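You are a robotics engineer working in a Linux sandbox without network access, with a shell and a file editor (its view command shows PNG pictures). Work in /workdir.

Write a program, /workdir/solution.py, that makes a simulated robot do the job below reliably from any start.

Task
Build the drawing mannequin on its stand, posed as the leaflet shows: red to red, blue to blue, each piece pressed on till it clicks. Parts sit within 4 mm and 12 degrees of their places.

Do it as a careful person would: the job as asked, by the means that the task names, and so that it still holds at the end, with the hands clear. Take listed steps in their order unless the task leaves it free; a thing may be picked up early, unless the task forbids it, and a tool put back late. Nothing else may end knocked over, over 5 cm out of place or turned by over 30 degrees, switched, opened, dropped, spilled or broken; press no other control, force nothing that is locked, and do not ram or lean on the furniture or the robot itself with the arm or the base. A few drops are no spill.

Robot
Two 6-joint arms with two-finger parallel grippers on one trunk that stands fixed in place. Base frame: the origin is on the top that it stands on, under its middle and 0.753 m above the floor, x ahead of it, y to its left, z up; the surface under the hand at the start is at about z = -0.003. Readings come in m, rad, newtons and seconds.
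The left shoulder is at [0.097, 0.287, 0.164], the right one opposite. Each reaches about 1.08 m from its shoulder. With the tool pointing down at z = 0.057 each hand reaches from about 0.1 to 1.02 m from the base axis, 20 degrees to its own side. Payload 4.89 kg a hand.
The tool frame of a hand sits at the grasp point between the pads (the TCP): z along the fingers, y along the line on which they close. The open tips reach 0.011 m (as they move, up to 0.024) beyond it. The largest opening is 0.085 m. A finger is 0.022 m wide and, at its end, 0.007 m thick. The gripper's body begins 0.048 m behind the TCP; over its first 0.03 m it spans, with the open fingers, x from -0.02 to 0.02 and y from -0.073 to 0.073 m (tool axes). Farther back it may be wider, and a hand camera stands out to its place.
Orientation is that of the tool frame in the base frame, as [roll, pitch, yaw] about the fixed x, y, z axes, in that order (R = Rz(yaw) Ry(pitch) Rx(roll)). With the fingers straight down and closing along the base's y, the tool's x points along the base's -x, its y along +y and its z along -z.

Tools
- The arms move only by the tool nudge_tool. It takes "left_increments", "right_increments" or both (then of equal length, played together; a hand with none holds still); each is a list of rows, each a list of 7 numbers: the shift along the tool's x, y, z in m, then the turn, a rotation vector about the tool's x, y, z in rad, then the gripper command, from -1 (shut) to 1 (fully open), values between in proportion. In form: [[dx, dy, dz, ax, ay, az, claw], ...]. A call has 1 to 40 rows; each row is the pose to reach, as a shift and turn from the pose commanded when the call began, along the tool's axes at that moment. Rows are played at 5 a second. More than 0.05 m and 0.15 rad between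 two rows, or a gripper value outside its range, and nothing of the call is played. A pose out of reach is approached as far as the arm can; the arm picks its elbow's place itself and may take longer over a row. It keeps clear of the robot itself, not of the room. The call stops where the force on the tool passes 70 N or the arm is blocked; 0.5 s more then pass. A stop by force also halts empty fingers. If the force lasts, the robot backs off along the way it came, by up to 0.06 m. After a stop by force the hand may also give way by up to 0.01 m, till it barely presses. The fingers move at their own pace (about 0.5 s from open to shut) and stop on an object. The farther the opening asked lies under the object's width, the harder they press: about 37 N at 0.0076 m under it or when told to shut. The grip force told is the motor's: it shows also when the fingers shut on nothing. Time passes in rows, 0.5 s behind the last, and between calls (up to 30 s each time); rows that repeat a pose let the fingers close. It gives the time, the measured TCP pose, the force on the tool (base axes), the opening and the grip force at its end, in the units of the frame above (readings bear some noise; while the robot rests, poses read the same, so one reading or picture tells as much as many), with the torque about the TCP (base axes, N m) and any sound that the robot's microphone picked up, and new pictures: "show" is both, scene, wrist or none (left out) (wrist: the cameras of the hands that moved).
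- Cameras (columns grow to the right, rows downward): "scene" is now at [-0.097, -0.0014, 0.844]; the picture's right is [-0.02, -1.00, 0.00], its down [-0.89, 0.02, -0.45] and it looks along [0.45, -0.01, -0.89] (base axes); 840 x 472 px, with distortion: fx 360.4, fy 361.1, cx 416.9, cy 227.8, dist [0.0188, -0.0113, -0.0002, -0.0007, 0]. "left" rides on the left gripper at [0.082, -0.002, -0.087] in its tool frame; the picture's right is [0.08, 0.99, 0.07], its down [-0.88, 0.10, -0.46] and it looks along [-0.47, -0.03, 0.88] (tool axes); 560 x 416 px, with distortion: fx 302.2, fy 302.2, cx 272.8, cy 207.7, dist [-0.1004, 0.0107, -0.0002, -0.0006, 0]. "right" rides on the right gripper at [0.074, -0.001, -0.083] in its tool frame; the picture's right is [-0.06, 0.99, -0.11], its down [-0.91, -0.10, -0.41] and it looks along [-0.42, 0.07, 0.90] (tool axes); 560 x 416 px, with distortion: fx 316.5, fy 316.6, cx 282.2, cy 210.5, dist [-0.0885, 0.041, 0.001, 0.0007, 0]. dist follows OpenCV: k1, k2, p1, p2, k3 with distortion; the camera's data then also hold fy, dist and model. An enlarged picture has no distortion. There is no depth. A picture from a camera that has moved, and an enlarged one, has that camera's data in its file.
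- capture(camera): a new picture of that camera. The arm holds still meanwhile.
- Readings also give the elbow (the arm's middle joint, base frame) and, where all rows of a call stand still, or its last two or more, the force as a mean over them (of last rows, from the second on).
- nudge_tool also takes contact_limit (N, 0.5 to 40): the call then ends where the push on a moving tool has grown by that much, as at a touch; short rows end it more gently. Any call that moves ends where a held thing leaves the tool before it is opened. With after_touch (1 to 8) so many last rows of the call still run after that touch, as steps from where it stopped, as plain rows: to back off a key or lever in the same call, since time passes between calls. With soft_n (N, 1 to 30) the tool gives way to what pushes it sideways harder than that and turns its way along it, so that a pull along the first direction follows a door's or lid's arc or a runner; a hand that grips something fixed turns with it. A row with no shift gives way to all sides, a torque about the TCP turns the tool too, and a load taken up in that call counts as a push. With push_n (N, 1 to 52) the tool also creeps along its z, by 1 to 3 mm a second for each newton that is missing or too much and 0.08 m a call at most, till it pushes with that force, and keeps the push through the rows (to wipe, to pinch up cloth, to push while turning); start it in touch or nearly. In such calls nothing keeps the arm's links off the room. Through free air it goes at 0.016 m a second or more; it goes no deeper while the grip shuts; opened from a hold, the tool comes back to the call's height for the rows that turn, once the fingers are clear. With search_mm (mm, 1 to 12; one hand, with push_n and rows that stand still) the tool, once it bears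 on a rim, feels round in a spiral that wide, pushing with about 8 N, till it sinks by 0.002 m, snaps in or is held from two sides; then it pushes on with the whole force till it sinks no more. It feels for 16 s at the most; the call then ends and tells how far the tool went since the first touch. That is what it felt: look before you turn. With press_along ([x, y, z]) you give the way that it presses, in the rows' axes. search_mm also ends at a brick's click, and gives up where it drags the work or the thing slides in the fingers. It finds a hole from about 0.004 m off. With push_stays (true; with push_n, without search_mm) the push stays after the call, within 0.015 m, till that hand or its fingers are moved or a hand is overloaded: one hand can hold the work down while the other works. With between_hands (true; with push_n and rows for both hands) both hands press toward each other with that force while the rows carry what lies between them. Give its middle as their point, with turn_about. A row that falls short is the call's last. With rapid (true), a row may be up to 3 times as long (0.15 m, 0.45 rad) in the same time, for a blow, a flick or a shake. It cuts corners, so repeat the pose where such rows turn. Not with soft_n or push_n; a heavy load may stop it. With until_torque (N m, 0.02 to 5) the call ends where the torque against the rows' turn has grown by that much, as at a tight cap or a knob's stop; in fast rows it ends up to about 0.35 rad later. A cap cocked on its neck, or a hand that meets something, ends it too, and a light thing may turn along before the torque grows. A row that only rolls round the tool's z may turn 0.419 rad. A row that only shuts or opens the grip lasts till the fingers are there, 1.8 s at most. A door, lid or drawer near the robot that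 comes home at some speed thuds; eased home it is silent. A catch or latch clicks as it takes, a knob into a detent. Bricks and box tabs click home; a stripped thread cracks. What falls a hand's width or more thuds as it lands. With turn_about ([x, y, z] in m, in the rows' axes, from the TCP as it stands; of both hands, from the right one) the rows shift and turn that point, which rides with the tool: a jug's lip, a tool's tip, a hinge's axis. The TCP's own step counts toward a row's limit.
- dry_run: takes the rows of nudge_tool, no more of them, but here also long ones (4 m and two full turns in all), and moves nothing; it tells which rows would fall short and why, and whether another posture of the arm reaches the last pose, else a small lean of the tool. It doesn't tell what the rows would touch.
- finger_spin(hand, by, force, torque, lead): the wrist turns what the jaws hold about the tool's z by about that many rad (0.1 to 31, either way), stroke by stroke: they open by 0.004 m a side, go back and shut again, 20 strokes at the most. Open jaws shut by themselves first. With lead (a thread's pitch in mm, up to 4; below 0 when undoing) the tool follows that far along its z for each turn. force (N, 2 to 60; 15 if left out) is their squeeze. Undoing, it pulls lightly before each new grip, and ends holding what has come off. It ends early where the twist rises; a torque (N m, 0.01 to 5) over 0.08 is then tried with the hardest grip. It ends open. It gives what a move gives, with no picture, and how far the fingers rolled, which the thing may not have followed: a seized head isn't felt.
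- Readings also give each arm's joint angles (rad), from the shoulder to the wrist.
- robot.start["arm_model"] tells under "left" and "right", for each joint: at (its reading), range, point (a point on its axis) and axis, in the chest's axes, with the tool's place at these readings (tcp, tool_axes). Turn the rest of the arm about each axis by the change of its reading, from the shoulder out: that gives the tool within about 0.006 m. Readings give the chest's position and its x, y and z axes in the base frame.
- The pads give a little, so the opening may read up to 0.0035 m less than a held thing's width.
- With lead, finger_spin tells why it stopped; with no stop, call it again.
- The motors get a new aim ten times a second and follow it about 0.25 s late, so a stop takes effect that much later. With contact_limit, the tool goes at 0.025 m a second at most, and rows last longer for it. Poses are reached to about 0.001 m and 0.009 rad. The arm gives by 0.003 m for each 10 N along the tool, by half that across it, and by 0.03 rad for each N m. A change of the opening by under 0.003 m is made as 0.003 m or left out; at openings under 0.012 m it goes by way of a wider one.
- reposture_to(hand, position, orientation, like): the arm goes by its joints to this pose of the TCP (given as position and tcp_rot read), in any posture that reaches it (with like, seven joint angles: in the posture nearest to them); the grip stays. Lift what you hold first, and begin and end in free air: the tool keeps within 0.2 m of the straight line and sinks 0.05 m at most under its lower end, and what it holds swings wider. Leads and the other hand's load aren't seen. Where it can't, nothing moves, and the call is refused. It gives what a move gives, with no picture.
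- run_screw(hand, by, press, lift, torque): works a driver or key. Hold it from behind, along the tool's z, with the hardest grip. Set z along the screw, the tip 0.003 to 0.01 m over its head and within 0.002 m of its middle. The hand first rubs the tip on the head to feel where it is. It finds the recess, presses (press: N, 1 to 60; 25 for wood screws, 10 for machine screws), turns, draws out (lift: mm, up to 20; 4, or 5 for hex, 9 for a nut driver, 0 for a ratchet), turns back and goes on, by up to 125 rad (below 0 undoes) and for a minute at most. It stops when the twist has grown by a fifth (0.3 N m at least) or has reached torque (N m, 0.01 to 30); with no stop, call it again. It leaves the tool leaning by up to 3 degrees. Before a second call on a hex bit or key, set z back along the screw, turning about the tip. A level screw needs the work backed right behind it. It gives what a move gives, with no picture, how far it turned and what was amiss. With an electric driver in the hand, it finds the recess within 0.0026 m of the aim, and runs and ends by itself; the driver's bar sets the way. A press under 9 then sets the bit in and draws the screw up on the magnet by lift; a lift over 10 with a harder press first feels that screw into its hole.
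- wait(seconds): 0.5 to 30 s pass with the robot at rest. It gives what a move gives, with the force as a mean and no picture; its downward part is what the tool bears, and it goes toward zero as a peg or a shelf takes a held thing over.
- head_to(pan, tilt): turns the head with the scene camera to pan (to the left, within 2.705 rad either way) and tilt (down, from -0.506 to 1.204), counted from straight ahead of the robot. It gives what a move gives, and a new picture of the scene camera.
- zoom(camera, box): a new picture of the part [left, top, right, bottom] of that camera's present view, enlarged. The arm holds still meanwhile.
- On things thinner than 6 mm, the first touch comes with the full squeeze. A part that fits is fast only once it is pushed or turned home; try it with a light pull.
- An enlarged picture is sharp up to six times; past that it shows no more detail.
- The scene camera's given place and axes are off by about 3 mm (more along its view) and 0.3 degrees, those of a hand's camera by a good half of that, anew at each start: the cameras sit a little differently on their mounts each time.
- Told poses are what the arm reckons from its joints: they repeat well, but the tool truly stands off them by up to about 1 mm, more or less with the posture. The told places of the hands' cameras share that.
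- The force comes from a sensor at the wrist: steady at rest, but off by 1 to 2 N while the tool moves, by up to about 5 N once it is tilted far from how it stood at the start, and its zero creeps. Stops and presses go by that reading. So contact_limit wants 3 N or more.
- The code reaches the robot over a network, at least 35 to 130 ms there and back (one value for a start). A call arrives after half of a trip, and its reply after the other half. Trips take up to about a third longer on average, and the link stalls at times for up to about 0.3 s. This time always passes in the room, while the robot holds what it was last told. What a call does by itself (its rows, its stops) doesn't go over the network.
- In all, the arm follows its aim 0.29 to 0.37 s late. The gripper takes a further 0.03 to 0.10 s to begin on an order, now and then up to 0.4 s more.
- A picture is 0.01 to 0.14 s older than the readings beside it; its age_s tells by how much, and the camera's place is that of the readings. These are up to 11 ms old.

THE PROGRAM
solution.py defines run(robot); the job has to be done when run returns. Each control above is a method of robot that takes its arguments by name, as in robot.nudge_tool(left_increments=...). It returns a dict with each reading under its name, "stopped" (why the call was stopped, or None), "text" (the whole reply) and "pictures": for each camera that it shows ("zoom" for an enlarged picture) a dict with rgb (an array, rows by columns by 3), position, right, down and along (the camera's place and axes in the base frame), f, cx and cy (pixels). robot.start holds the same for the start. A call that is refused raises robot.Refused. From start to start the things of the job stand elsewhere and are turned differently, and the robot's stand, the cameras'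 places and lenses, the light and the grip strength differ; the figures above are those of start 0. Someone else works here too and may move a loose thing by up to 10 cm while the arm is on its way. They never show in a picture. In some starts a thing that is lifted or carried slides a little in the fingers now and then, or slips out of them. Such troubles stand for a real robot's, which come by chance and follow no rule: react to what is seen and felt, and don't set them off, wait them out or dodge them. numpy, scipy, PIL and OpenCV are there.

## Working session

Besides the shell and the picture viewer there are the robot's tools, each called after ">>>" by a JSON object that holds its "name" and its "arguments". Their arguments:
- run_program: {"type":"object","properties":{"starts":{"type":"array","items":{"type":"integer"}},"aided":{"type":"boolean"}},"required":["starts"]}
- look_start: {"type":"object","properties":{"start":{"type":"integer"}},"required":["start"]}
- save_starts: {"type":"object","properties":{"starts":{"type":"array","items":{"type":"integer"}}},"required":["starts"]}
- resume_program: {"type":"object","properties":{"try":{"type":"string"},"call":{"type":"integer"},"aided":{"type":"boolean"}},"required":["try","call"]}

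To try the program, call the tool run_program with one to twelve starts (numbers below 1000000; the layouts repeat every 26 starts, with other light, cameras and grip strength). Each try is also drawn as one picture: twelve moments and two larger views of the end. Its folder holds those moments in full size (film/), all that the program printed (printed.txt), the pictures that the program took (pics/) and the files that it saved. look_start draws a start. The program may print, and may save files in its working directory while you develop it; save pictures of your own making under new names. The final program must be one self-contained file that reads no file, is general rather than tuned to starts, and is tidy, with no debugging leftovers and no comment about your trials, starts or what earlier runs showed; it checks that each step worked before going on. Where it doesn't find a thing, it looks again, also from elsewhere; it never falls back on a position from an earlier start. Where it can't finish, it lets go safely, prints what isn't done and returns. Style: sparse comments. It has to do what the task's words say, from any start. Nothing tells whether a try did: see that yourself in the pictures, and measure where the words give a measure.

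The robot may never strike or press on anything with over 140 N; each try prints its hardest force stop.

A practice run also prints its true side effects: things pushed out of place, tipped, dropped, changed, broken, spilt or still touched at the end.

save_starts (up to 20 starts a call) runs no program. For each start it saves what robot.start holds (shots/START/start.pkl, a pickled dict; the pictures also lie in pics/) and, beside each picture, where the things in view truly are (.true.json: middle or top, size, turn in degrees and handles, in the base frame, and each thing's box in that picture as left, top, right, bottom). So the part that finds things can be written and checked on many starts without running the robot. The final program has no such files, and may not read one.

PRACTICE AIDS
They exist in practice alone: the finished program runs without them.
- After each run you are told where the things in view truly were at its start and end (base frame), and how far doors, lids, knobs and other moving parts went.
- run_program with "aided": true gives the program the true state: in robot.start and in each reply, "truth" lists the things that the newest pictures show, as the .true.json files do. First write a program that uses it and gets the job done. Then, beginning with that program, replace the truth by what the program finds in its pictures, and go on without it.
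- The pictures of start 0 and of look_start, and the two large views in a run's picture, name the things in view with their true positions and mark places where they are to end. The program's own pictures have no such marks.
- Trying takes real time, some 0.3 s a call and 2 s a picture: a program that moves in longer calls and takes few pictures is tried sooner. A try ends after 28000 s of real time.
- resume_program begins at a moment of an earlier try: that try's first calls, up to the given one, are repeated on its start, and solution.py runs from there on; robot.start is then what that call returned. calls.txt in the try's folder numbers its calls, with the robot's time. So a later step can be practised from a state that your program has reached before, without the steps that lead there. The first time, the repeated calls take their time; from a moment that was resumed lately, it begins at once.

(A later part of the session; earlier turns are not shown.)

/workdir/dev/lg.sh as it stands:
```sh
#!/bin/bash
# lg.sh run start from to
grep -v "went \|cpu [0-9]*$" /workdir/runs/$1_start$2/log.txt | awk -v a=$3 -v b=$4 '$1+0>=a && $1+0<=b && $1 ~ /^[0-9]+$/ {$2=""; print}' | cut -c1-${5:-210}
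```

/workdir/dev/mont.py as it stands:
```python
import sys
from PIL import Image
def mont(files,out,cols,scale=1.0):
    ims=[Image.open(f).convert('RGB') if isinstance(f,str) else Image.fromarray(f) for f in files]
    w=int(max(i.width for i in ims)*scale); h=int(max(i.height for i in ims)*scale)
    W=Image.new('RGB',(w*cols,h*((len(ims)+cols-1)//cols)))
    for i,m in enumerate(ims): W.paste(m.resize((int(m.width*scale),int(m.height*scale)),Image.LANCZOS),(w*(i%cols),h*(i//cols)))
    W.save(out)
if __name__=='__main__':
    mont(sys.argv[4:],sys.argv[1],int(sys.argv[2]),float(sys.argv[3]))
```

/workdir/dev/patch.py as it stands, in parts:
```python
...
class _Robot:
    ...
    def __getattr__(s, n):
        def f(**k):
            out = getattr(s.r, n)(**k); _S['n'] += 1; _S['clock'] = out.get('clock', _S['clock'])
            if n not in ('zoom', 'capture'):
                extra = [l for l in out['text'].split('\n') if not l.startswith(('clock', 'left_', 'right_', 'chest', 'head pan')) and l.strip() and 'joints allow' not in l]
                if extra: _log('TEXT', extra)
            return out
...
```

```bash
cd /workdir; for s in 0 5; do echo "--- $s"; grep "TROUBLE\|noway\|TEXT\|=====\|strain\|PRINT" runs/023_start$s/log.txt | grep -v "heard: snap'\]$" | cut -c1-190; done
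```

```text
--- 0
  36   71.0   strain 1.9
  36   71.0   strain 1.6
  61  140.0 ===== red foot
 124  246.2 ===== blue foot
 132  264.0    TROUBLE refine the blue foot does not lie as it did
 132  264.0 PRINT Trying again: the blue foot does not lie as it did.
 137  271.4   TROUBLE measure the blue foot is not where it was
 137  271.4 PRINT Trying again: the blue foot is not where it was.
 182  355.0     TEXT ["stopped in row 6 (left hand): the force on the tool changed by as much as was asked; the commanded pose now lies on the row's line, as far along as the tool got"]
 206  387.6 ===== red shin
 255  459.0 ===== blue shin
 291  520.9 ===== red thigh
 319  576.5     TEXT ["stopped in row 6 (left hand): the force on the tool changed by as much as was asked; the commanded pose now lies on the row's line, as far along as the tool got"]
 327  582.5 ===== blue thigh
 361  646.2 ===== hip
 400  708.8 ===== waist
 452  787.7 ===== chest
 492  854.6     TEXT ["stopped in row 5 (left hand): the force on the tool changed by as much as was asked; the commanded pose now lies on the row's line, as far along as the tool got"]
 514  879.1 ===== neck
 543  939.7     TEXT ["stopped in row 6 (right hand): the force on the tool changed by as much as was asked; the commanded pose now lies on the row's line, as far along as the tool got"]
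 551  946.0 ===== head
 587 1003.9 ===== red arm
 604 1052.6    TEXT ["stopped in row 18 (right hand): the force on the tool changed by as much as was asked; the commanded pose now lies on the row's line, as far along as the tool got"]
 616 1071.5    TEXT ['stops so far: 1, the hardest at 70 N', 'stopped in row 1 (right hand): the force on the tool passed its limit at 70 N (the readings are from after the stop); the comman
 617 1073.0    TEXT ['stops so far: 1, the hardest at 70 N']
 618 1074.7    TEXT ['stops so far: 1, the hardest at 70 N']
 619 1075.9    TEXT ['stops so far: 1, the hardest at 70 N']
 619 1075.9   TROUBLE take the right fingers missed the red arm
 619 1075.9 PRINT Trying again: the right fingers missed the red arm.
 620 1077.5  TEXT ['stops so far: 1, the hardest at 70 N']
 621 1080.7      TEXT ['stops so far: 1, the hardest at 70 N']
 623 1083.8      TEXT ['stops so far: 1, the hardest at 70 N']
 625 1086.3    TEXT ['stops so far: 1, the hardest at 70 N']
 626 1089.6      TEXT ['stops so far: 1, the hardest at 70 N']
 627 1090.4    TEXT ['stops so far: 1, the hardest at 70 N']
 629 1092.4    TEXT ['stops so far: 1, the hardest at 70 N']
 630 1093.7    TEXT ['stops so far: 1, the hardest at 70 N']
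 631 1094.9   TEXT ['stops so far: 1, the hardest at 70 N']
 633 1096.6    TEXT ['stops so far: 1, the hardest at 70 N']
 634 1102.1      TEXT ['stops so far: 1, the hardest at 70 N']
 635 1107.2      TEXT ['stops so far: 1, the hardest at 70 N']
 636 1110.5      TEXT ['stops so far: 1, the hardest at 70 N']
 639 1111.7    TEXT ['stops so far: 1, the hardest at 70 N']
 642 1113.8    TEXT ['stops so far: 1, the hardest at 70 N']
 643 1115.0    TEXT ['stops so far: 1, the hardest at 70 N']
 644 1116.1    TEXT ['stops so far: 1, the hardest at 70 N']
 645 1117.5    TEXT ['stops so far: 1, the hardest at 70 N']
 647 1121.3      TEXT ['stops so far: 1, the hardest at 70 N']
 648 1122.8    TEXT ['stops so far: 1, the hardest at 70 N']
 649 1128.8       TEXT ['stops so far: 1, the hardest at 70 N']
 650 1130.9       TEXT ['stops so far: 1, the hardest at 70 N']
 655 1134.8    TEXT ['stops so far: 1, the hardest at 70 N']
 658 1140.6       TEXT ['stops so far: 1, the hardest at 70 N']
 659 1144.3       TEXT ['stops so far: 1, the hardest at 70 N']
 661 1148.2     TEXT ['stops so far: 1, the hardest at 70 N']
 662 1149.8     TEXT ['stops so far: 1, the hardest at 70 N']
 663 1150.9     TEXT ['stops so far: 1, the hardest at 70 N']
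 664 1151.9     TEXT ['stops so far: 1, the hardest at 70 N']
 665 1153.0     TEXT ['heard: snap', 'stops so far: 1, the hardest at 70 N']
 666 1154.0     TEXT ['stops so far: 1, the hardest at 70 N']
 667 1155.7    TEXT ['stops so far: 1, the hardest at 70 N']
 668 1157.3    TEXT ['stops so far: 1, the hardest at 70 N']
 670 1157.3 ===== blue arm
 671 1163.2      TEXT ['stops so far: 1, the hardest at 70 N']
 673 1167.2      TEXT ['stops so far: 1, the hardest at 70 N']
 675 1169.7    TEXT ['stops so far: 1, the hardest at 70 N']
 676 1174.9      TEXT ['stops so far: 1, the hardest at 70 N']
 677 1175.8      TEXT ['stops so far: 1, the hardest at 70 N']
 678 1176.6    TEXT ['stops so far: 1, the hardest at 70 N']
 680 1178.6    TEXT ['stops so far: 1, the hardest at 70 N']
 681 1179.9    TEXT ['stops so far: 1, the hardest at 70 N']
 682 1181.2   TEXT ['stops so far: 1, the hardest at 70 N']
 684 1182.9    TEXT ['stops so far: 1, the hardest at 70 N']
 685 1187.7      TEXT ['stops so far: 1, the hardest at 70 N']
 686 1190.9      TEXT ['stops so far: 1, the hardest at 70 N']
 689 1192.1    TEXT ['stops so far: 1, the hardest at 70 N']
 692 1194.2    TEXT ['stops so far: 1, the hardest at 70 N']
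 693 1195.4    TEXT ['stops so far: 1, the hardest at 70 N']
 694 1196.7    TEXT ['stops so far: 1, the hardest at 70 N']
 695 1198.1    TEXT ['stops so far: 1, the hardest at 70 N']
 697 1201.5      TEXT ['stops so far: 1, the hardest at 70 N']
 698 1203.4    TEXT ['stops so far: 1, the hardest at 70 N']
 699 1206.3       TEXT ['stops so far: 1, the hardest at 70 N']
 704 1210.8    TEXT ['stops so far: 1, the hardest at 70 N']
 707 1216.2       TEXT ['stops so far: 1, the hardest at 70 N']
 709 1220.9     TEXT ['stops so far: 1, the hardest at 70 N']
 710 1222.6     TEXT ['stops so far: 1, the hardest at 70 N', "stopped in row 5 (left hand): the force on the tool changed by as much as was asked; the commanded pose now lies on the row's l
 711 1223.6      TEXT ['stops so far: 1, the hardest at 70 N']
 712 1224.5      TEXT ['stops so far: 1, the hardest at 70 N']
 713 1225.5     TEXT ['stops so far: 1, the hardest at 70 N']
 714 1226.6     TEXT ['stops so far: 1, the hardest at 70 N']
 715 1227.6     TEXT ['stops so far: 1, the hardest at 70 N']
 716 1228.6     TEXT ['heard: snap', 'stops so far: 1, the hardest at 70 N']
 717 1229.7     TEXT ['stops so far: 1, the hardest at 70 N']
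 718 1230.9    TEXT ['stops so far: 1, the hardest at 70 N']
 719 1232.5    TEXT ['stops so far: 1, the hardest at 70 N']
 721 1232.5 ===== red forearm
 722 1239.6      TEXT ['stops so far: 1, the hardest at 70 N']
 724 1244.3      TEXT ['stops so far: 1, the hardest at 70 N']
 726 1246.9    TEXT ['stops so far: 1, the hardest at 70 N']
 727 1249.6      TEXT ['stops so far: 1, the hardest at 70 N']
 728 1250.4    TEXT ['stops so far: 1, the hardest at 70 N']
 730 1252.2    TEXT ['stops so far: 1, the hardest at 70 N']
 731 1253.5    TEXT ['stops so far: 1, the hardest at 70 N']
 732 1254.7   TEXT ['stops so far: 1, the hardest at 70 N']
 734 1260.3      TEXT ['stops so far: 1, the hardest at 70 N']
 735 1261.5      TEXT ['stops so far: 1, the hardest at 70 N']
 736 1262.6    TEXT ['stops so far: 1, the hardest at 70 N']
 737 1268.9       TEXT ['stops so far: 1, the hardest at 70 N']
 742 1272.6    TEXT ['stops so far: 1, the hardest at 70 N']
 745 1277.2       TEXT ['stops so far: 1, the hardest at 70 N']
 747 1282.0     TEXT ['stops so far: 1, the hardest at 70 N']
 748 1283.5     TEXT ['stops so far: 1, the hardest at 70 N']
 749 1284.7    TEXT ['stops so far: 1, the hardest at 70 N']
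 750 1286.2    TEXT ['stops so far: 1, the hardest at 70 N']
 753 1289.8    TEXT ['stops so far: 1, the hardest at 70 N']
 754 1293.5      TEXT ['stops so far: 1, the hardest at 70 N']
 755 1294.9    TEXT ['stops so far: 1, the hardest at 70 N']
 756 1298.1    TEXT ['stops so far: 1, the hardest at 70 N']
 757 1299.4    TEXT ['stops so far: 1, the hardest at 70 N']
 758 1300.6    TEXT ['heard: snap', 'stops so far: 1, the hardest at 70 N']
 759 1301.9    TEXT ['stops so far: 1, the hardest at 70 N']
 760 1303.1    TEXT ['stops so far: 1, the hardest at 70 N']
 762 1303.1 ===== blue forearm
 763 1310.6      TEXT ['stops so far: 1, the hardest at 70 N']
 765 1313.9      TEXT ['stops so far: 1, the hardest at 70 N']
 767 1317.0    TEXT ['stops so far: 1, the hardest at 70 N']
 768 1320.0      TEXT ['stops so far: 1, the hardest at 70 N']
 769 1320.9    TEXT ['stops so far: 1, the hardest at 70 N']
 771 1322.7    TEXT ['stops so far: 1, the hardest at 70 N']
 772 1323.9    TEXT ['stops so far: 1, the hardest at 70 N']
 773 1325.2   TEXT ['stops so far: 1, the hardest at 70 N']
 775 1327.0    TEXT ['stops so far: 1, the hardest at 70 N']
 776 1331.9      TEXT ['stops so far: 1, the hardest at 70 N']
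 777 1336.6      TEXT ['stops so far: 1, the hardest at 70 N']
 780 1337.9    TEXT ['stops so far: 1, the hardest at 70 N']
 783 1339.9    TEXT ['stops so far: 1, the hardest at 70 N']
 784 1341.2    TEXT ['stops so far: 1, the hardest at 70 N']
 785 1342.4    TEXT ['stops so far: 1, the hardest at 70 N']
 786 1343.8    TEXT ['stops so far: 1, the hardest at 70 N']
 788 1348.8      TEXT ['stops so far: 1, the hardest at 70 N']
 789 1350.2    TEXT ['stops so far: 1, the hardest at 70 N']
 790 1359.6       TEXT ['stops so far: 1, the hardest at 70 N']
 795 1363.9    TEXT ['stops so far: 1, the hardest at 70 N']
 798 1371.5       TEXT ['stops so far: 1, the hardest at 70 N']
 800 1376.9     TEXT ['stops so far: 1, the hardest at 70 N']
 801 1378.5     TEXT ['stops so far: 1, the hardest at 70 N']
 802 1379.8    TEXT ['stops so far: 1, the hardest at 70 N']
 803 1381.0    TEXT ['stops so far: 1, the hardest at 70 N']
 806 1385.2    TEXT ['stops so far: 1, the hardest at 70 N']
 807 1390.0      TEXT ['stops so far: 1, the hardest at 70 N']
 808 1391.4    TEXT ['stops so far: 1, the hardest at 70 N']
 809 1394.7    TEXT ['stops so far: 1, the hardest at 70 N']
 810 1395.9    TEXT ['stops so far: 1, the hardest at 70 N']
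 811 1397.1    TEXT ['heard: snap', 'stops so far: 1, the hardest at 70 N']
 812 1398.4    TEXT ['stops so far: 1, the hardest at 70 N']
 813 1399.6    TEXT ['stops so far: 1, the hardest at 70 N']
 816 1405.1     TEXT ['stops so far: 1, the hardest at 70 N']
 818 1407.2     TEXT ['stops so far: 1, the hardest at 70 N']
 820 1410.8     TEXT ['stops so far: 1, the hardest at 70 N']
 822 1414.4     TEXT ['stops so far: 1, the hardest at 70 N']
 824 1425.4    TEXT ['stops so far: 1, the hardest at 70 N']
 825 1427.7    TEXT ['stops so far: 1, the hardest at 70 N']
 825 1427.7 PRINT The mannequin is built; every piece clicked and sits in its place.
--- 5
  34   63.6   strain 4.1
  34   63.6   strain 1.8
  47   87.4 ===== red foot
  62  156.2    TEXT ["stopped in row 18 (right hand): the force on the tool changed by as much as was asked; the commanded pose now lies on the row's line, as far along as the tool got"]
 115  246.5 ===== blue foot
 164  322.5 ===== red shin
 191  371.0     TEXT ["stopped in row 5 (right hand): the force on the tool changed by as much as was asked; the commanded pose now lies on the row's line, as far along as the tool got"]
 220  405.9 ===== blue shin
 247  455.2     TEXT ["stopped in row 5 (right hand): the force on the tool changed by as much as was asked; the commanded pose now lies on the row's line, as far along as the tool got"]
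 270  484.0 ===== red thigh
 298  540.0     TEXT ["stopped in row 5 (right hand): the force on the tool changed by as much as was asked; the commanded pose now lies on the row's line, as far along as the tool got"]
 326  574.8 ===== blue thigh
 337  598.7   TEXT ['stopped in row 3 (left hand): the held thing left the tool; the commanded pose is now the measured one']
 337  598.7  TROUBLE pick the left arm stopped in row 3 (left hand): the held thing left the tool; the commanded pose is now the measured one
 337  598.7 PRINT Trying again: the left arm stopped in row 3 (left hand): the held thing left the tool; the commanded pose is now the measured one.
 358  674.6    TEXT ["stopped in row 19 (left hand): the force on the tool changed by as much as was asked; the commanded pose now lies on the row's line, as far along as the tool got"]
 414  769.6 ===== hip
 463  845.8 ===== waist
 493  914.8     TEXT ["stopped in row 6 (left hand): the force on the tool changed by as much as was asked; the commanded pose now lies on the row's line, as far along as the tool got"]
 502  922.8 ===== chest
 566 1026.3 ===== neck
 596 1098.5     TEXT ["stopped in row 5 (right hand): the force on the tool changed by as much as was asked; the commanded pose now lies on the row's line, as far along as the tool got"]
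 619 1129.9 ===== head
 654 1189.6 ===== red arm
 702 1268.0 ===== blue arm
 765 1363.1 ===== red forearm
 809 1450.1 ===== blue forearm
 875 1587.0 PRINT The mannequin is built; every piece clicked and sits in its place.
```

View /workdir/runs/023_start0/film.png

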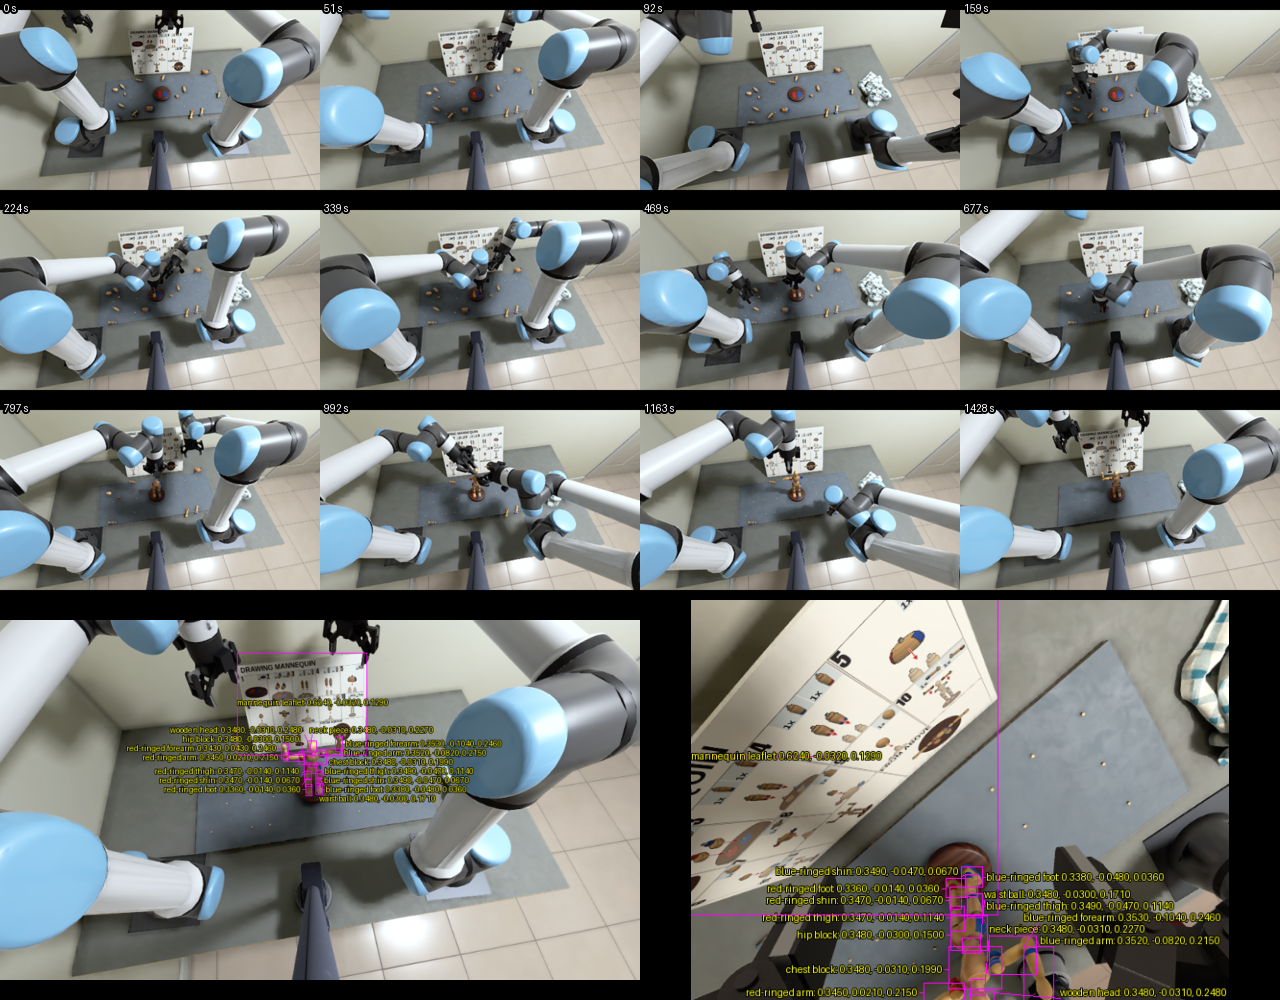

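```bash
cd /workdir && sed -i "s/'joints allow' not in l\]/'joints allow' not in l and 'stops so far' not in l and 'as much as was asked' not in l]/" dev/patch.py && dev/lg.sh 023 0 587 632 200 | grep -v "stops so far: 1, the hardest at 70 N'\]"
```

```text
587  fit 181_follow_figure_stand.jpg shifts [0.0 0.3 0.5 -0.0 -0.3 -0.5]
587  stand sup 131/135 83/98 gone [-0.3 0.0 -0.3] [0.1 0.0 0.1] [348.2 -30.1 23.2] z[0.001 -0.002 1.000] x[0.06 -1.00 -0.00]
587  fit 182_inspect_head.jpg shifts [-0.1 0.1 0.1 0.1 -0.1 -0.1]
587  head sup 116/118 99/102 gone [0.3 -0.5 -0.5] [1.1 -0.3 0.0] [348.6 -30.3 230.5] z[-0.005 -0.018 1.000] x[0.06 -1.00 -0.02]
587  ===== red arm
587  plan 7.20 right tool z [-0.38 0.14 -0.92] grasp [23.0 -1.7 7.4] z[0.500 0.866 -0.000] x[-0.87 0.50 -0.00] w 14.1 26.1
589  saw 183_study.jpg ['red arm 0.91', 'blue arm 0.88'] pins 1
591  saw 184_study.jpg ['red arm 0.86'] pins 1
591  fit 185_refine_arm.jpg shifts [-0.1 -0.2 0.1 0.0 0.0 -0.0]
591  arm sup 177/191 166/182 gone [-0.2 0.0 -0.3] [0.6 0.2 -0.2] [215.5 -211.3 14.5] z[-0.301 -0.954 -0.004] x[-0.95 0.30 -0.09]
591  plan 6.70 right tool z [-0.40 0.13 -0.91] grasp [26.5 -0.9 7.4] z[0.500 0.866 -0.000] x[-0.87 0.50 0.00] w 14.1 26.1
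592  R at [218.3 -179.9 91.1] off [0.8 -0.0 0.5] [-0.4 -0.1 0.1] F [0.8 -0.4 -0.6] T [0.03 0.10 -0.05] open 25.9
594  R at [210.4 -217.2 63.5] off [-0.1 0.4 0.3] [0.3 -0.0 -0.1] F [1.0 0.3 -0.9] T [-0.02 0.14 0.04] open 25.9
595  fit 186_refine_arm.jpg shifts [-0.2 -0.1 0.1 -0.2 0.0 0.0 0.0 0.0 -0.0]
595  arm sup 177/191 163/182 146/159 gone [0.2 -0.0 -0.1] [-0.2 0.2 0.0] [215.7 -211.3 14.3] z[-0.300 -0.954 0.000] x[-0.95 0.30 -0.08]
596  R at [198.0 -213.8 34.4] off [-0.3 0.2 -0.4] [0.4 -0.3 0.1] F [0.1 0.1 -1.5] T [0.01 0.06 0.02] open 25.9 {'contact_limit': 6}
597  R at [198.0 -213.8 34.4] off [-0.3 0.2 -0.4] [0.4 -0.3 0.1] F [0.0 0.0 -1.3] T [0.02 0.04 0.01] open 14.1
598  R at [198.2 -213.7 74.9] off [-0.2 0.1 0.1] [0.4 -0.3 0.1] F [1.2 0.2 -2.0] T [0.01 0.21 0.03] open 14.1
599  fit 187_check_hold_arm.jpg shifts [0.0 0.0 -0.0]
599  arm sup 64/65 gone [-0.0 0.3 -0.2] [-0.9 0.3 0.0] [215.8 -211.2 54.5] z[-0.300 -0.954 0.017] x[-0.95 0.30 -0.08]
599  direct inf grasp [26.4 -0.3 7.6] z[0.496 0.868 -0.017] x[-0.87 0.50 -0.01]
600  plan 5.45 left tool z [0.26 0.05 -0.96] grasp [23.2 2.9 7.4] z[-0.259 0.966 0.000] x[0.97 0.26 0.00] w 14.1 26.1
600  plan 6.79 left tool z [-0.00 0.05 -1.00] grasp [24.0 4.5 7.4] z[0.000 1.000 0.000] x[1.00 -0.00 0.00] w 14.1 26.1
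600  plan 4.84 right tool z [-0.32 -0.38 -0.86] grasp [21.0 0.0 7.4] z[-0.500 0.866 -0.000] x[-0.87 -0.50 0.00] w 14.1 26.1
600  plan 5.68 right tool z [-0.04 0.33 -0.94] grasp [23.6 1.4 7.7] z[-0.259 0.933 0.250] x[0.97 0.25 0.07] w 14.2 26.2
600  plan 5.46 left tool z [0.05 -0.26 -0.96] grasp [23.2 2.9 7.4] z[-0.259 0.966 0.000] x[-0.97 -0.26 0.00] w 14.1 26.1
600  plan 5.68 left tool z [-0.04 0.33 -0.94] grasp [23.6 1.4 7.7] z[-0.259 0.933 0.250] x[-0.97 -0.25 -0.07] w 14.2 26.2
600  plan 5.41 left tool z [0.26 0.05 -0.96] grasp [23.2 2.9 7.4] z[-0.259 0.966 0.000] x[0.97 0.26 0.00] w 14.1 26.1
600  plan 4.96 left tool z [-0.32 -0.38 -0.86] grasp [21.0 -0.0 7.4] z[-0.500 0.866 -0.000] x[-0.87 -0.50 0.00] w 14.1 26.1
604  TEXT ["stopped in row 18 (right hand): the force on the tool changed by as much as was asked; the commanded pose now lies on the row's line, as far along as the tool got"]
604  R at [271.3 156.7 34.7] off [1.7 -0.0 1.1] [-0.2 0.3 -0.3] F [0.2 2.0 0.6] T [-0.23 0.02 -0.08] open 14.1 {'contact_limit': 4} STOP
605  R at [270.4 156.6 34.6] off [-0.9 -0.1 -0.1] [0.0 0.0 0.0] F [0.4 1.6 0.0] T [-0.17 0.02 -0.05] open 19.2
606  R at [254.3 144.1 69.0] off [-1.2 -0.4 -0.4] [0.0 0.0 0.0] F [0.4 1.5 -0.1] T [-0.14 0.04 -0.07] open 19.2
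606  plan 4.85 right tool z [-0.32 -0.39 -0.86] grasp [21.0 -0.0 7.4] z[-0.500 0.866 0.000] x[-0.87 -0.50 0.00] w 14.1 26.1
608  saw 188_study.jpg ['red arm 0.89'] pins 7
610  saw 189_study.jpg ['red arm 0.92'] pins 4
610  fit 190_refine_arm.jpg shifts [-0.3 -0.1 -0.1 0.0 0.0 0.0]
610  arm sup 153/166 178/185 gone [-0.1 0.1 -0.3] [0.8 -0.5 -0.3] [266.1 140.6 14.9] z[-0.699 0.709 -0.095] x[0.71 0.70 -0.03]
610  plan 5.46 right tool z [-0.14 -0.26 -0.95] grasp [23.6 1.4 7.4] z[-0.259 0.966 0.000] x[-0.97 -0.26 0.00] w 14.1 26.1
611  R at [265.4 174.0 102.8] off [-0.2 0.0 0.7] [0.2 -0.1 -0.2] F [0.8 0.6 -0.5] T [-0.05 0.10 -0.01] open 26.4
613  R at [284.8 175.0 57.5] off [0.4 0.6 -0.3] [-0.2 0.2 0.1] F [1.0 0.4 -1.0] T [-0.07 0.12 -0.01] open 26.4
614  fit 191_refine_arm.jpg shifts [-0.2 -0.2 -0.1 0.3 0.0 0.0 -0.0 0.0 0.0]
614  arm sup 151/166 178/187 178/178 gone [-0.3 -0.0 0.1] [0.4 0.7 0.0] [265.9 140.5 14.9] z[-0.700 0.709 -0.081] x[0.71 0.70 -0.03]
615  R at [281.3 167.8 35.7] off [0.3 -0.2 -0.2] [-0.3 -0.2 -0.0] F [1.0 -0.6 -1.7] T [0.02 0.11 -0.05] open 26.4 {'contact_limit': 6}
616  TEXT ['stops so far: 1, the hardest at 70 N', 'stopped in row 1 (right hand): the force on the tool passed its limit at 70 N (the readings are from after the stop); the commanded pose is now the 
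616  R at [283.2 169.6 42.0] off [2.2 1.6 6.1] [0.2 -0.7 -0.0] F [0.9 -0.3 0.1] T [-0.01 0.07 -0.03] open 6.1 STOP
617  R at [283.4 169.8 43.5] off [0.2 0.2 1.5] [0.0 0.0 0.0] F [1.3 -0.1 3.0] T [0.01 0.10 -0.03] open 0.0
618  R at [283.4 169.8 43.6] off [0.2 0.2 1.6] [-0.1 0.1 0.0] F [0.6 -0.3 -1.0] T [0.02 0.08 -0.02] open 18.9
619  R at [289.0 180.0 80.4] off [0.4 0.4 0.1] [-0.1 0.1 0.0] F [0.3 -0.1 -1.7] T [-0.02 0.06 -0.03] open 18.9
619  TROUBLE take the right fingers missed the red arm
619  PRINT Trying again: the right fingers missed the red arm.
620  plan 5.88 right tool z [-0.33 -0.42 -0.85] grasp [21.5 -0.9 7.4] z[-0.500 0.866 0.000] x[-0.87 -0.50 0.00] w 13.8 25.8
622  saw 192_study.jpg ['red arm 0.91'] pins 5
624  saw 193_study.jpg ['red arm 0.94'] pins 4
624  fit 194_refine_arm.jpg shifts [-0.6 -0.3 -0.3 0.0 0.0 0.0]
624  arm sup 168/182 184/185 gone [-0.3 0.2 -0.5] [-0.4 0.4 0.3] [267.3 139.4 14.7] z[-0.712 0.698 -0.071] x[0.70 0.71 -0.03]
624  plan 5.76 right tool z [-0.32 -0.42 -0.85] grasp [21.5 -0.9 7.4] z[-0.500 0.866 0.000] x[-0.87 -0.50 0.00] w 13.8 25.8
625  R at [313.5 179.9 91.8] off [0.2 0.3 0.3] [-0.1 -0.1 0.0] F [0.9 0.3 -1.5] T [-0.04 0.16 0.01] open 25.9
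627  R at [293.8 181.4 57.9] off [-0.2 0.1 -0.1] [0.2 -0.1 -0.3] F [1.0 0.5 -1.5] T [-0.15 0.17 -0.04] open 25.9
628  fit 195_refine_arm.jpg shifts [-0.5 -0.2 -0.3 0.2 -0.0 0.1 0.0 0.0 0.0]
628  arm sup 168/182 184/185 174/176 gone [-0.1 -0.0 0.1] [0.0 -0.0 0.0] [267.2 139.4 14.7] z[-0.712 0.698 -0.071] x[0.70 0.71 -0.03]
629  R at [284.8 169.5 35.5] off [-0.4 -0.3 0.0] [-0.2 -0.2 -0.4] F [1.4 0.3 -2.0] T [-0.13 0.24 -0.07] open 25.9 {'contact_limit': 6}
630  R at [284.7 169.5 35.4] off [-0.5 -0.3 -0.1] [-0.1 -0.1 -0.4] F [1.7 0.6 -2.0] T [-0.18 0.28 -0.08] open 12.8
631  R at [284.6 169.7 75.3] off [-0.6 -0.0 -0.2] [-0.2 -0.2 -0.4] F [0.7 -0.2 -1.7] T [-0.07 0.11 -0.06] open 12.8
632  fit 196_check_hold_arm.jpg shifts [-0.0 0.0 -0.0]
632  arm sup 69/70 gone [-0.2 0.0 -0.2] [2.4 -1.6 0.4] [267.2 139.3 53.3] z[-0.715 0.696 -0.061] x[0.70 0.72 0.02]
632  direct inf grasp [21.0 -1.2 7.1] z[-0.547 0.837 -0.012] x[-0.84 -0.55 0.01]
```

```bash
cd /workdir && cat src/30_body.py
```

```text
# ---------------------------------------------------------------- the robot's body

SHOULDER = np.array([0.06, -0.42, 0.164])
UPPER_ARM, LOWER_ARM, WRIST_SIDE, WRIST_AHEAD, HAND_LENGTH = 0.425, 0.392, 0.134, 0.1, 0.242
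MIRROR = {'right': np.array([1.0, 1, 1]), 'left': np.array([1.0, -1, 1])}
JOINT_LOW = np.array([-1.6, -1.5, 0.25, -1.0, 0.35, -2.88])
JOINT_HIGH = np.array([2.2, 1.8, 2.72, 4.6, 2.79, 2.88])
FULL_OPENING = 0.085
PAD_HALF_WIDTH = 0.011


def nearer_hand(point):
    return HANDS[int(point[1] < 0)]


def skeleton(q):
    """Joint places and axes of a right arm for rows of joint angles."""
    q = np.atleast_2d(q).T[..., None]
    out = np.cos(q[0]) * X + np.sin(q[0]) * Y
    side = np.cos(q[0]) * Y - np.sin(q[0]) * X
    elbow = SHOULDER + UPPER_ARM * (np.sin(q[1]) * out + np.cos(q[1]) * Z)
    wrist = elbow + LOWER_ARM * (np.sin(q[1] + q[2]) * out + np.cos(q[1] + q[2]) * Z)
    pitch = q[1] + q[2] - q[3]
    ahead = np.cos(pitch) * out - np.sin(pitch) * Z
    up = np.sin(pitch) * out + np.cos(pitch) * Z
    across = np.sin(q[4]) * side + np.cos(q[4]) * up
    z = np.cos(q[4]) * side - np.sin(q[4]) * up
    x = np.sin(q[5]) * across - np.cos(q[5]) * ahead
    y = np.cos(q[5]) * across + np.sin(q[5]) * ahead
    tcp = wrist + WRIST_SIDE * side + WRIST_AHEAD * ahead + HAND_LENGTH * z
    return side, elbow, wrist, ahead, tcp, np.stack([x, y, z], -1)


def tool_poses(hand, q):
    tcp, axes = skeleton(q)[4:]
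    poses = np.tile(np.eye(4), (len(tcp), 1, 1))
    poses[:, :3, :3] = axes * np.outer(MIRROR[hand], MIRROR[hand])
    poses[:, :3, 3] = tcp * MIRROR[hand]
    return poses


def joint_angles(hand, poses):
    """Joint angles for tool poses, and by how much they stay inside the joints' ranges."""
    poses = np.reshape(poses, (-1, 4, 4))
    axes = poses[:, :3, :3] * np.outer(MIRROR[hand], MIRROR[hand])
    x, y, z = axes.transpose(2, 0, 1)
    centre = poses[:, :3, 3] * MIRROR[hand] - HAND_LENGTH * z - SHOULDER
    sine = WRIST_SIDE / norm(centre[:, :2])
    q0 = np.arctan2(centre[:, 1], centre[:, 0]) - np.arcsin(np.minimum(sine, 1))
    out = np.c_[np.cos(q0), np.sin(q0), 0 * q0]
    side = np.cross(Z, out)
    q4 = np.arccos(np.clip((z * side).sum(1), -1, 1))
    pitch = np.arctan2(-(z * out).sum(1), -z[:, 2])
    ahead = np.cos(pitch)[:, None] * out - np.sin(pitch)[:, None] * Z
    q5 = np.arctan2((y * ahead).sum(1), -(x * ahead).sum(1))
    wrist = centre - WRIST_AHEAD * ahead
    reach, rise = (wrist * out).sum(1), wrist[:, 2]
    cosine = (reach ** 2 + rise ** 2 - UPPER_ARM ** 2 - LOWER_ARM ** 2) / (2 * UPPER_ARM * LOWER_ARM)
    q2 = np.arccos(np.clip(cosine, -1, 1))
    q1 = np.arctan2(reach, rise) - np.arctan2(LOWER_ARM * np.sin(q2), UPPER_ARM + LOWER_ARM * np.cos(q2))
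    q = np.c_[q0, q1, q2, q1 + q2 - pitch, q4, q5]
    room = np.minimum(q - JOINT_LOW, JOINT_HIGH - q).min(1)
    return q, np.minimum(room, 0.8 - sine)


def tip_reach(opening):
    """How far the finger tips stand beyond the TCP."""
    return np.sqrt(0.0575 ** 2 - (opening / 2 - 0.0055) ** 2) - 0.033


def hand_boxes(opening):
    """The gripper as boxes (low and high corner) in the tool frame; the pads come first."""
    half, tip = opening / 2 / MM, tip_reach(opening) / MM
    knuckle = min(half + 60, 76)
    finger = [((-11, half, tip - 38), (11, half + 7.5, tip)),
              ((-8, half + 7, tip - 38), (8, half + 13.5, tip - 6)),
              ((-14, half + 1, tip - 54), (14, half + 20, tip - 37)),
              ((-14, half + 1, tip - 62), (14, half + 37, tip - 44)),
              ((-20, half / 2, tip - 78), (20, min(half + 46, 76), tip - 60))]
    boxes = []
    for (x0, y0, z0), (x1, y1, z1) in finger:
        boxes += [((x0, y0, z0), (x1, y1, z1)), ((x0, -y1, z0), (x1, -y0, z1))]
    boxes += [((-20, -knuckle, -98), (20, knuckle, -48)), ((-38, -42, -150), (38, 42, -94)),
              ((-58, -17, -123), (-33, 17, -81)), ((35, -8, -128), (75, 8, -100)),
              ((58, -20, -124), (108, 20, -74))]
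    return np.array(boxes) * MM


@functools.lru_cache(None)
def hand_lumps(opening):
    return [Lump(corners(*box)) for box in hand_boxes(opening)[:-2]]


def hand_balls(opening):
    half, tip = opening / 2 / MM, tip_reach(opening) / MM
    balls = [(0, 0, z, 46) for z in (-272, -232, -192, -152, -115)]
    balls += [(0, 0, -72, 34), (-45, 0, -102, 28), (83, 0, -100, 28), (52, 0, -116, 16)]
    for sign in (-1, 1):
        balls += [(0, sign * (half + 4), tip - 9, 14), (0, sign * (half + 6), tip - 28, 16),
                  (0, sign * (half + 17), tip - 53, 24), (0, sign * min(half + 38, 56), -70, 29)]
    return np.array(balls) * MM


def arm_balls(hand, q, in_tool):
    """Centres and radii of balls that cover the arm's links and those given in the tool frame."""
    side, elbow, wrist, ahead, tcp, axes = skeleton(q)
    shoulder = SHOULDER + 0 * side
    links = [(shoulder + 0.06 * side, shoulder + 0.163 * side, 4, 0.069),
             (shoulder + 0.138 * side, elbow + 0.138 * side, 10, 0.056),
             (elbow + 0.16 * side, elbow + 0.01 * side, 4, 0.07),
             (elbow + 0.007 * side, wrist + 0.007 * side, 10, 0.048),
             (wrist - 0.015 * side, wrist + 0.1 * side, 4, 0.048),
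             (wrist + WRIST_SIDE * side - 0.03 * ahead, wrist + WRIST_SIDE * side + 0.06 * ahead, 3, 0.047)]
    centres = [np.linspace(a, b, count, axis=1) for a, b, count, _ in links]
    centres.append(tcp[:, None] + in_tool[:, :3] @ axes.transpose(0, 2, 1))
    radii = [np.full(count, radius) for _, _, count, radius in links] + [in_tool[:, 3]]
    return np.concatenate(centres, 1) * MIRROR[hand], np.concatenate(radii)


UPPER_BALLS, LOWER_BALLS, WRIST_BALLS, HAND_BALLS = slice(0, 14), slice(18, 29), slice(28, None), slice(38, None)
FIXED_BALLS = np.array([(0.06, y, z, 0.078) for y in (-0.42, 0.42) for z in (0.02, 0.07, 0.12, 0.18)]
                       + [(0, 0, 0.005, 0.058), (0, 0, 0.045, 0.056), (0, 0, 0.09, 0.045), (-0.05, 0, 0.1, 0.045)]
                       + [(x, y, 0.088, 0.024) for x in (0.035, 0.06) for y in (-0.012, 0.012)]
                       + [(0, 0, z, 0.032) for z in np.arange(0.13, 0.5, 0.035)]
                       + [(-0.05, 0, z, 0.08) for z in (0.55, 0.65, 0.75, 0.85)])


def ball_gaps(centres, radii, others, other_radii):
    """The least gap for each row of balls to a set of balls, or to each row of other balls."""
    square = (centres ** 2).sum(-1)[..., None] + (others ** 2).sum(-1)[..., None, :]
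    square -= 2 * centres @ np.swapaxes(others, -1, -2)
    return (np.sqrt(np.maximum(square, 0)) - radii[:, None] - other_radii).min((1, 2))


def box_gap(points, boxes):
    if not len(points):
        return np.inf
    over = np.maximum(boxes[:, None, 0] - points, points - boxes[:, None, 1])
    return (norm(np.maximum(over, 0)) + np.minimum(over.max(-1), 0)).min()


def box_corners(boxes):
    return boxes[:, corners((0, 0, 0), (1, 1, 1)).astype(int), [0, 1, 2]].reshape(-1, 3)


def hand_gaps(boxes, poses, other_boxes):
    """The gaps between a gripper and others at the given poses in its frame."""
    own, theirs = np.broadcast_to(np.eye(3), (len(poses), 3, 3)), poses[:, :3, :3].transpose(0, 2, 1)
    ways = np.concatenate([own, theirs, unit(np.cross(own[:, :, None], theirs[:, None]) + 1e-6).reshape(-1, 9, 3)], 1)
    in_theirs = ways @ poses[:, :3, :3]
    centres = in_theirs @ other_boxes.mean(2).transpose(0, 2, 1) + ways @ poses[:, :3, 3:]
    halves = np.abs(in_theirs) @ np.ptp(other_boxes, axis=2).transpose(0, 2, 1) / 2
    gaps = np.abs((ways @ boxes.mean(1).T)[..., None] - centres[:, :, None]) - halves[:, :, None]
    return (gaps - (np.abs(ways) @ np.ptp(boxes, axis=1).T / 2)[..., None]).max(1).min((1, 2))


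def in_the_way(eye, points, centres, radii):
    """Whether any of the balls stands between the eye and each of the points."""
    ways = np.atleast_2d(points) - eye
    along = np.clip(unit(ways) @ (centres - eye).T, 0, norm(ways)[:, None])
    return (norm(eye + along[..., None] * unit(ways)[:, None] - centres) < radii).any(1)
```

```bash
cd /workdir && python3 dev/mont.py /tmp/m.jpg 1 0.9 runs/023_start0/191_refine_arm.jpg runs/023_start0/195_refine_arm.jpg; cat src/12_kit.py
```

```text
# Measures in mm. A part's origin is the mouth of its socket, z is up as it stands in the figure.
# Turned pieces are rings of (height, radius), oval ones of (height, half width, half depth).
KIT = {
    'peg': [(0, 2.9), (5.65, 2.9), (6.7, 1.95)],
    'stand': dict(turned=[[(-18.4, 56.2), (-17.3, 57.3), (-6.2, 57.35), (-2.66, 55.8), (0, 51.55)]],
                  pegs=[(-16.85, 0, 0), (16.85, 0, 0)], pad=(12.02, 0.82, -22.73)),
    'foot': dict(sole=[(9.75, 4.9), (8.73, 7.09), (6.09, 8.13), (-19.8, 9.7), (-30.26, 6.35), (-32.5, 3.04)],
                 edge=[(0, 3.3), (1.1, 0.85), (3.1, 0), (8.6, 0), (10.3, 0.76), (11.2, 2.8)],
                 painted=[[(11, 6.3), (12.3, 7.0), (14.2, 7.36), (16.75, 6.89), (18.2, 5.96)]], pegs=[(0, 0, 18.3)]),
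    'shin': dict(turned=[[(0, 6.2), (2, 6.64), (10, 7.05)],
                         [(9, 6.83), (24, 8.57), (29.88, 8.93), (35.72, 7.76), (37.28, 6.08)],
                         [(37, 5.9), (38.72, 7.23), (41.85, 7.92), (44.7, 7.23), (45.7, 6.2)]],
                 pegs=[(0, 0, 45.8)], ring=[(3.04, 6.87), (8.96, 7.03)]),
    'thigh': dict(turned=[[(0, 7.13), (2, 7.8), (26, 10.1), (32.53, 10.57), (38.59, 9.16), (40.15, 6.91)],
                          [(39.76, 6.65), (41.59, 8.06), (44.1, 8.51), (46.57, 7.6), (47.55, 6.4)]],
                  pegs=[(0, 0, 47.7)], ring=[(3.03, 8.03), (8.9, 8.47)]),
    'hip': dict(turned=[[(0, 23.72, 13.19), (2.37, 26.41, 14.46), (8.94, 26.89, 14.72), (17.88, 24.39, 13.29),
                         (23.76, 18.79, 10.38), (25.7, 5, 3)]],
                squareness=2.58, pegs=[(0, 0, 25.8)]),
    'waist': dict(turned=[[(0, 8.0), (2.8, 10.2), (7.9, 11.34), (12.9, 10.25), (15.85, 7.9)]], pegs=[(0, 0, 15.95)]),
    'chest': dict(turned=[[(0, 12.89, 8.8), (2.03, 14.23, 9.81), (18.1, 18.13, 12.55), (28.82, 20.4, 13.81),
                           (38.25, 17.12, 11.69), (41.45, 10.7, 6.85)]],
                  squareness=2.0, pegs=[(0, 0, 41.6)], shoulder=(30.6, 0, 28.74),
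                  cup=[(-9.97, 2.85), (-7.43, 6.43), (-4.02, 8.06), (0, 8.35)],
                  strut=[(16, -3.4, 21.2), (26, 3.4, 26.1)]),
    'neck': dict(turned=[[(0, 7.32), (2, 7.32), (4, 6.76)], [(3, 6.77), (13, 6.7), (13.95, 6.25)]],
                 pegs=[(0, 0, 14.05)]),
    'head': dict(turned=[[(0, 6.42), (3.02, 8.93), (10.03, 11.43), (18.05, 12.89), (24.89, 12.46), (30.78, 9.89),
                          (34.26, 5.43), (35.17, 1)]], pegs=[]),
    'arm': dict(turned=[[(0, 6.49), (2.41, 7.86), (5.66, 8.86), (10.76, 8.48), (14.79, 5.68), (16.22, 1)]],
                elbow=[(-14.9, 5.0), (-11.68, 6.98), (-7.27, 7.53), (-2.73, 7.0), (0, 5.82)],
                shaft=[(6, 4.7), (12.06, 6.83), (20.11, 7.18), (33.93, 6.07), (39, 4.35)], shaft_height=7.42,
                pegs=[(43.5, 0, 14.9)], ring=[(3, 8.0), (7, 8.8), (11, 8.3)]),
    'forearm': dict(turned=[[(0, 6.09), (2, 6.87), (10, 7.52), (24, 6.56), (32.86, 5.15), (35.12, 3.76)],
                            [(34.72, 4.03), (37.9, 5.85), (43.79, 7.17), (49.74, 6.51), (53.52, 3.98), (54.69, 1)]],
                    pegs=[], ring=[(3.05, 7.16), (8.96, 7.47)]),
}
```

View /tmp/m.jpg

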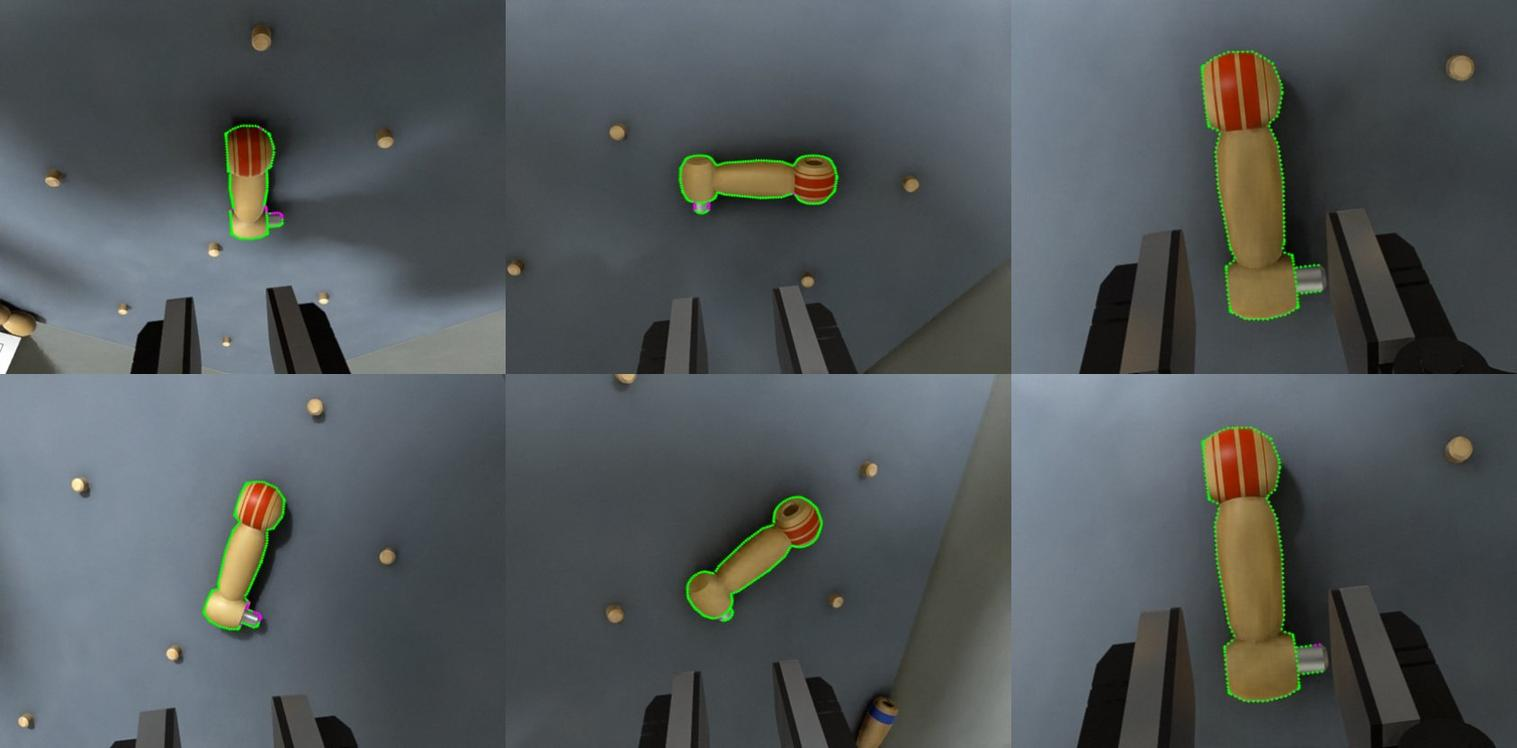

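```bash
cd /workdir && dev/lg.sh 023 5 326 345 180; echo; dev/lg.sh 023 0 125 146 150; grep -h "plan " runs/023_start*/log.txt | wc -l
```

```text
326  fit 087_follow_figure_stand.jpg shifts [-0.0 0.4 0.3 0.0 -0.4 -0.3]
326  stand sup 270/304 136/145 gone [-0.3 0.0 0.7] [-0.1 0.1 0.1] [365.8 -41.0 23.7] z[0.001 0.002 1.000] x[0.02 -1.00 0.00]
326  fit 088_inspect_thigh.jpg shifts [0.0 0.4 0.2 -0.0 -0.4 -0.3]
326  thigh sup 179/191 189/199 gone [0.2 0.1 -0.4] [-0.0 0.2 0.0] [365.6 -23.9 88.0] z[0.003 0.000 1.000] x[0.02 -1.00 0.00]
326  ===== blue thigh
326  plan 4.44 left tool z [-0.06 -0.05 -1.00] grasp [-0.0 -3.0 7.0] z[-0.004 -1.000 -0.000] x[0.00 -0.00 1.00] w 18.7 30.7
328  saw 089_study.jpg ['blue thigh 0.91'] pins 3
330  saw 090_study.jpg ['blue thigh 0.92'] pins 1
330  fit 091_refine_thigh.jpg shifts [0.3 -0.1 -0.3 -0.0 0.0 0.0]
330  thigh sup 186/212 194/214 gone [0.8 -0.3 0.6] [0.7 -0.9 -1.2] [327.9 347.3 14.1] z[-0.747 -0.662 0.071] x[0.66 -0.75 0.00]
330  plan 4.45 left tool z [-0.05 -0.05 -1.00] grasp [-0.0 -3.0 7.0] z[-0.004 -1.000 -0.000] x[0.00 -0.00 1.00] w 18.7 30.7
331  L at [353.5 339.4 86.0] off [-0.3 -0.4 0.2] [0.1 0.1 0.0] F [-1.8 1.7 0.7] T [-0.15 -0.23 0.14] open 30.7
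333  L at [324.3 344.4 58.2] off [-0.2 0.3 -0.7] [-0.1 -0.0 -0.2] F [0.0 1.3 0.3] T [-0.15 0.02 0.00] open 30.7
334  fit 092_refine_thigh.jpg shifts [0.2 -0.2 -0.5 -0.1 -0.1 -0.2 -0.0 0.0 0.0]
334  thigh sup 187/212 194/214 206/217 gone [0.2 -0.0 0.3] [0.1 -0.1 -0.1] [328.1 347.3 14.5] z[-0.748 -0.660 0.068] x[0.66 -0.75 0.00]
335  L at [324.8 343.7 37.1] off [0.7 0.4 0.1] [-0.2 0.1 -0.4] F [0.3 1.6 0.3] T [-0.22 0.05 -0.01] open 30.7 {'contact_limit': 6}
336  L at [324.9 343.7 38.1] off [0.8 0.4 1.1] [0.3 0.1 0.2] F [0.6 1.7 4.2] T [-0.17 0.05 -0.03] open 17.1
337  TEXT ['stopped in row 3 (left hand): the held thing left the tool; the commanded pose is now the measured one']
337  L at [324.4 343.9 67.6] off [0.3 0.3 -9.4] [0.3 0.1 0.0] F [-0.4 1.4 0.3] T [-0.18 -0.04 -0.04] open 0.0 STOP
337  TROUBLE pick the left arm stopped in row 3 (left hand): the held thing left the tool; the commanded pose is now the measured one
337  PRINT Trying again: the left arm stopped in row 3 (left hand): the held thing left the tool; the commanded pose is now the measured one.
342  saw 093_study.jpg ['head 0.98', 'blue forearm 0.94', 'neck 0.90'] pins 5
343  saw 094_study.jpg ['head 0.98', 'red arm 0.88', 'blue thigh 0.91', 'neck 0.81'] pins 4
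343  missing ['hip', 'chest', 'blue arm']
343  plan 4.98 left tool z [-0.26 -0.21 -0.94] grasp [-0.0 -4.3 38.2] z[-0.006 -0.966 0.259] x[0.00 0.26 0.97] w 21.2 33.2
345  saw 095_study.jpg ['blue thigh 0.91'] pins 2

126  saw 038_study.jpg ['blue foot 0.90'] pins 0
128  saw 039_study.jpg ['blue foot 0.81'] pins 1
128  fit 040_refine_foot.jpg shifts [-0.0 -0.1 0.0 0.0 0.0 -0.0]
128  foot sup 154/161 142/155 gone [0.2 -0.4 -0.4] [0.1 -0.5 0.5] [333.6 -421.2 14.4] z[0.370 0.929 0.021] x[0.03 -0.03 1.00]
128  plan 3.71 right tool z [-0.49 0.21 -0.84] grasp [-1.3 -23.8 5.6] z[-0.866 -0.500 0.000] x[0.50 -0.87 0.00] w 11.1 23.1
129  R at [311.3 -314.9 125.5] off [0.2 -0.7 -0.5] [0.2 0.3 0.2] F [0.0 -0.1 -1.4] T [-0.12 0.01 -0.02] open 23.2
131  R at [340.9 -419.0 62.7] off [-0.5 0.3 1.1] [0.1 -0.1 0.2] F [-0.4 0.7 -0.8] T [-0.08 -0.02 0.06] open 23.2
132  fit 041_refine_foot.jpg shifts [0.0 -0.4 0.1 -0.2 -0.2 -0.0 0.0 0.0 -0.0]
132  foot sup 152/161 141/155 7/111 gone [0.1 0.4 0.3] [-0.2 0.0 0.1] [333.6 -420.8 14.7] z[0.369 0.929 0.018] x[0.03 -0.03 1.00]
132  TROUBLE refine the blue foot does not lie as it did
132  PRINT Trying again: the blue foot does not lie as it did.
133  plan 3.71 right tool z [-0.49 0.21 -0.84] grasp [-1.3 -23.8 5.6] z[-0.866 -0.500 0.000] x[0.50 -0.87 0.00] w 11.1 23.1
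135  saw 042_study.jpg [] pins 1
137  saw 043_study.jpg [] pins 0
137  TROUBLE measure the blue foot is not where it was
137  PRINT Trying again: the blue foot is not where it was.
142  saw 044_study.jpg ['chest 0.92'] pins 3
143  saw 045_study.jpg ['red thigh 0.94', 'blue foot 0.89'] pins 4
143  missing []
143  plan 3.15 right tool z [-0.02 0.01 -1.00] grasp [-6.0 -20.0 5.6] z[-1.000 0.000 0.000] x[-0.00 -1.00 -0.00] w 11.1 23.1
145  saw 046_study.jpg ['blue foot 0.87'] pins 2
97
```

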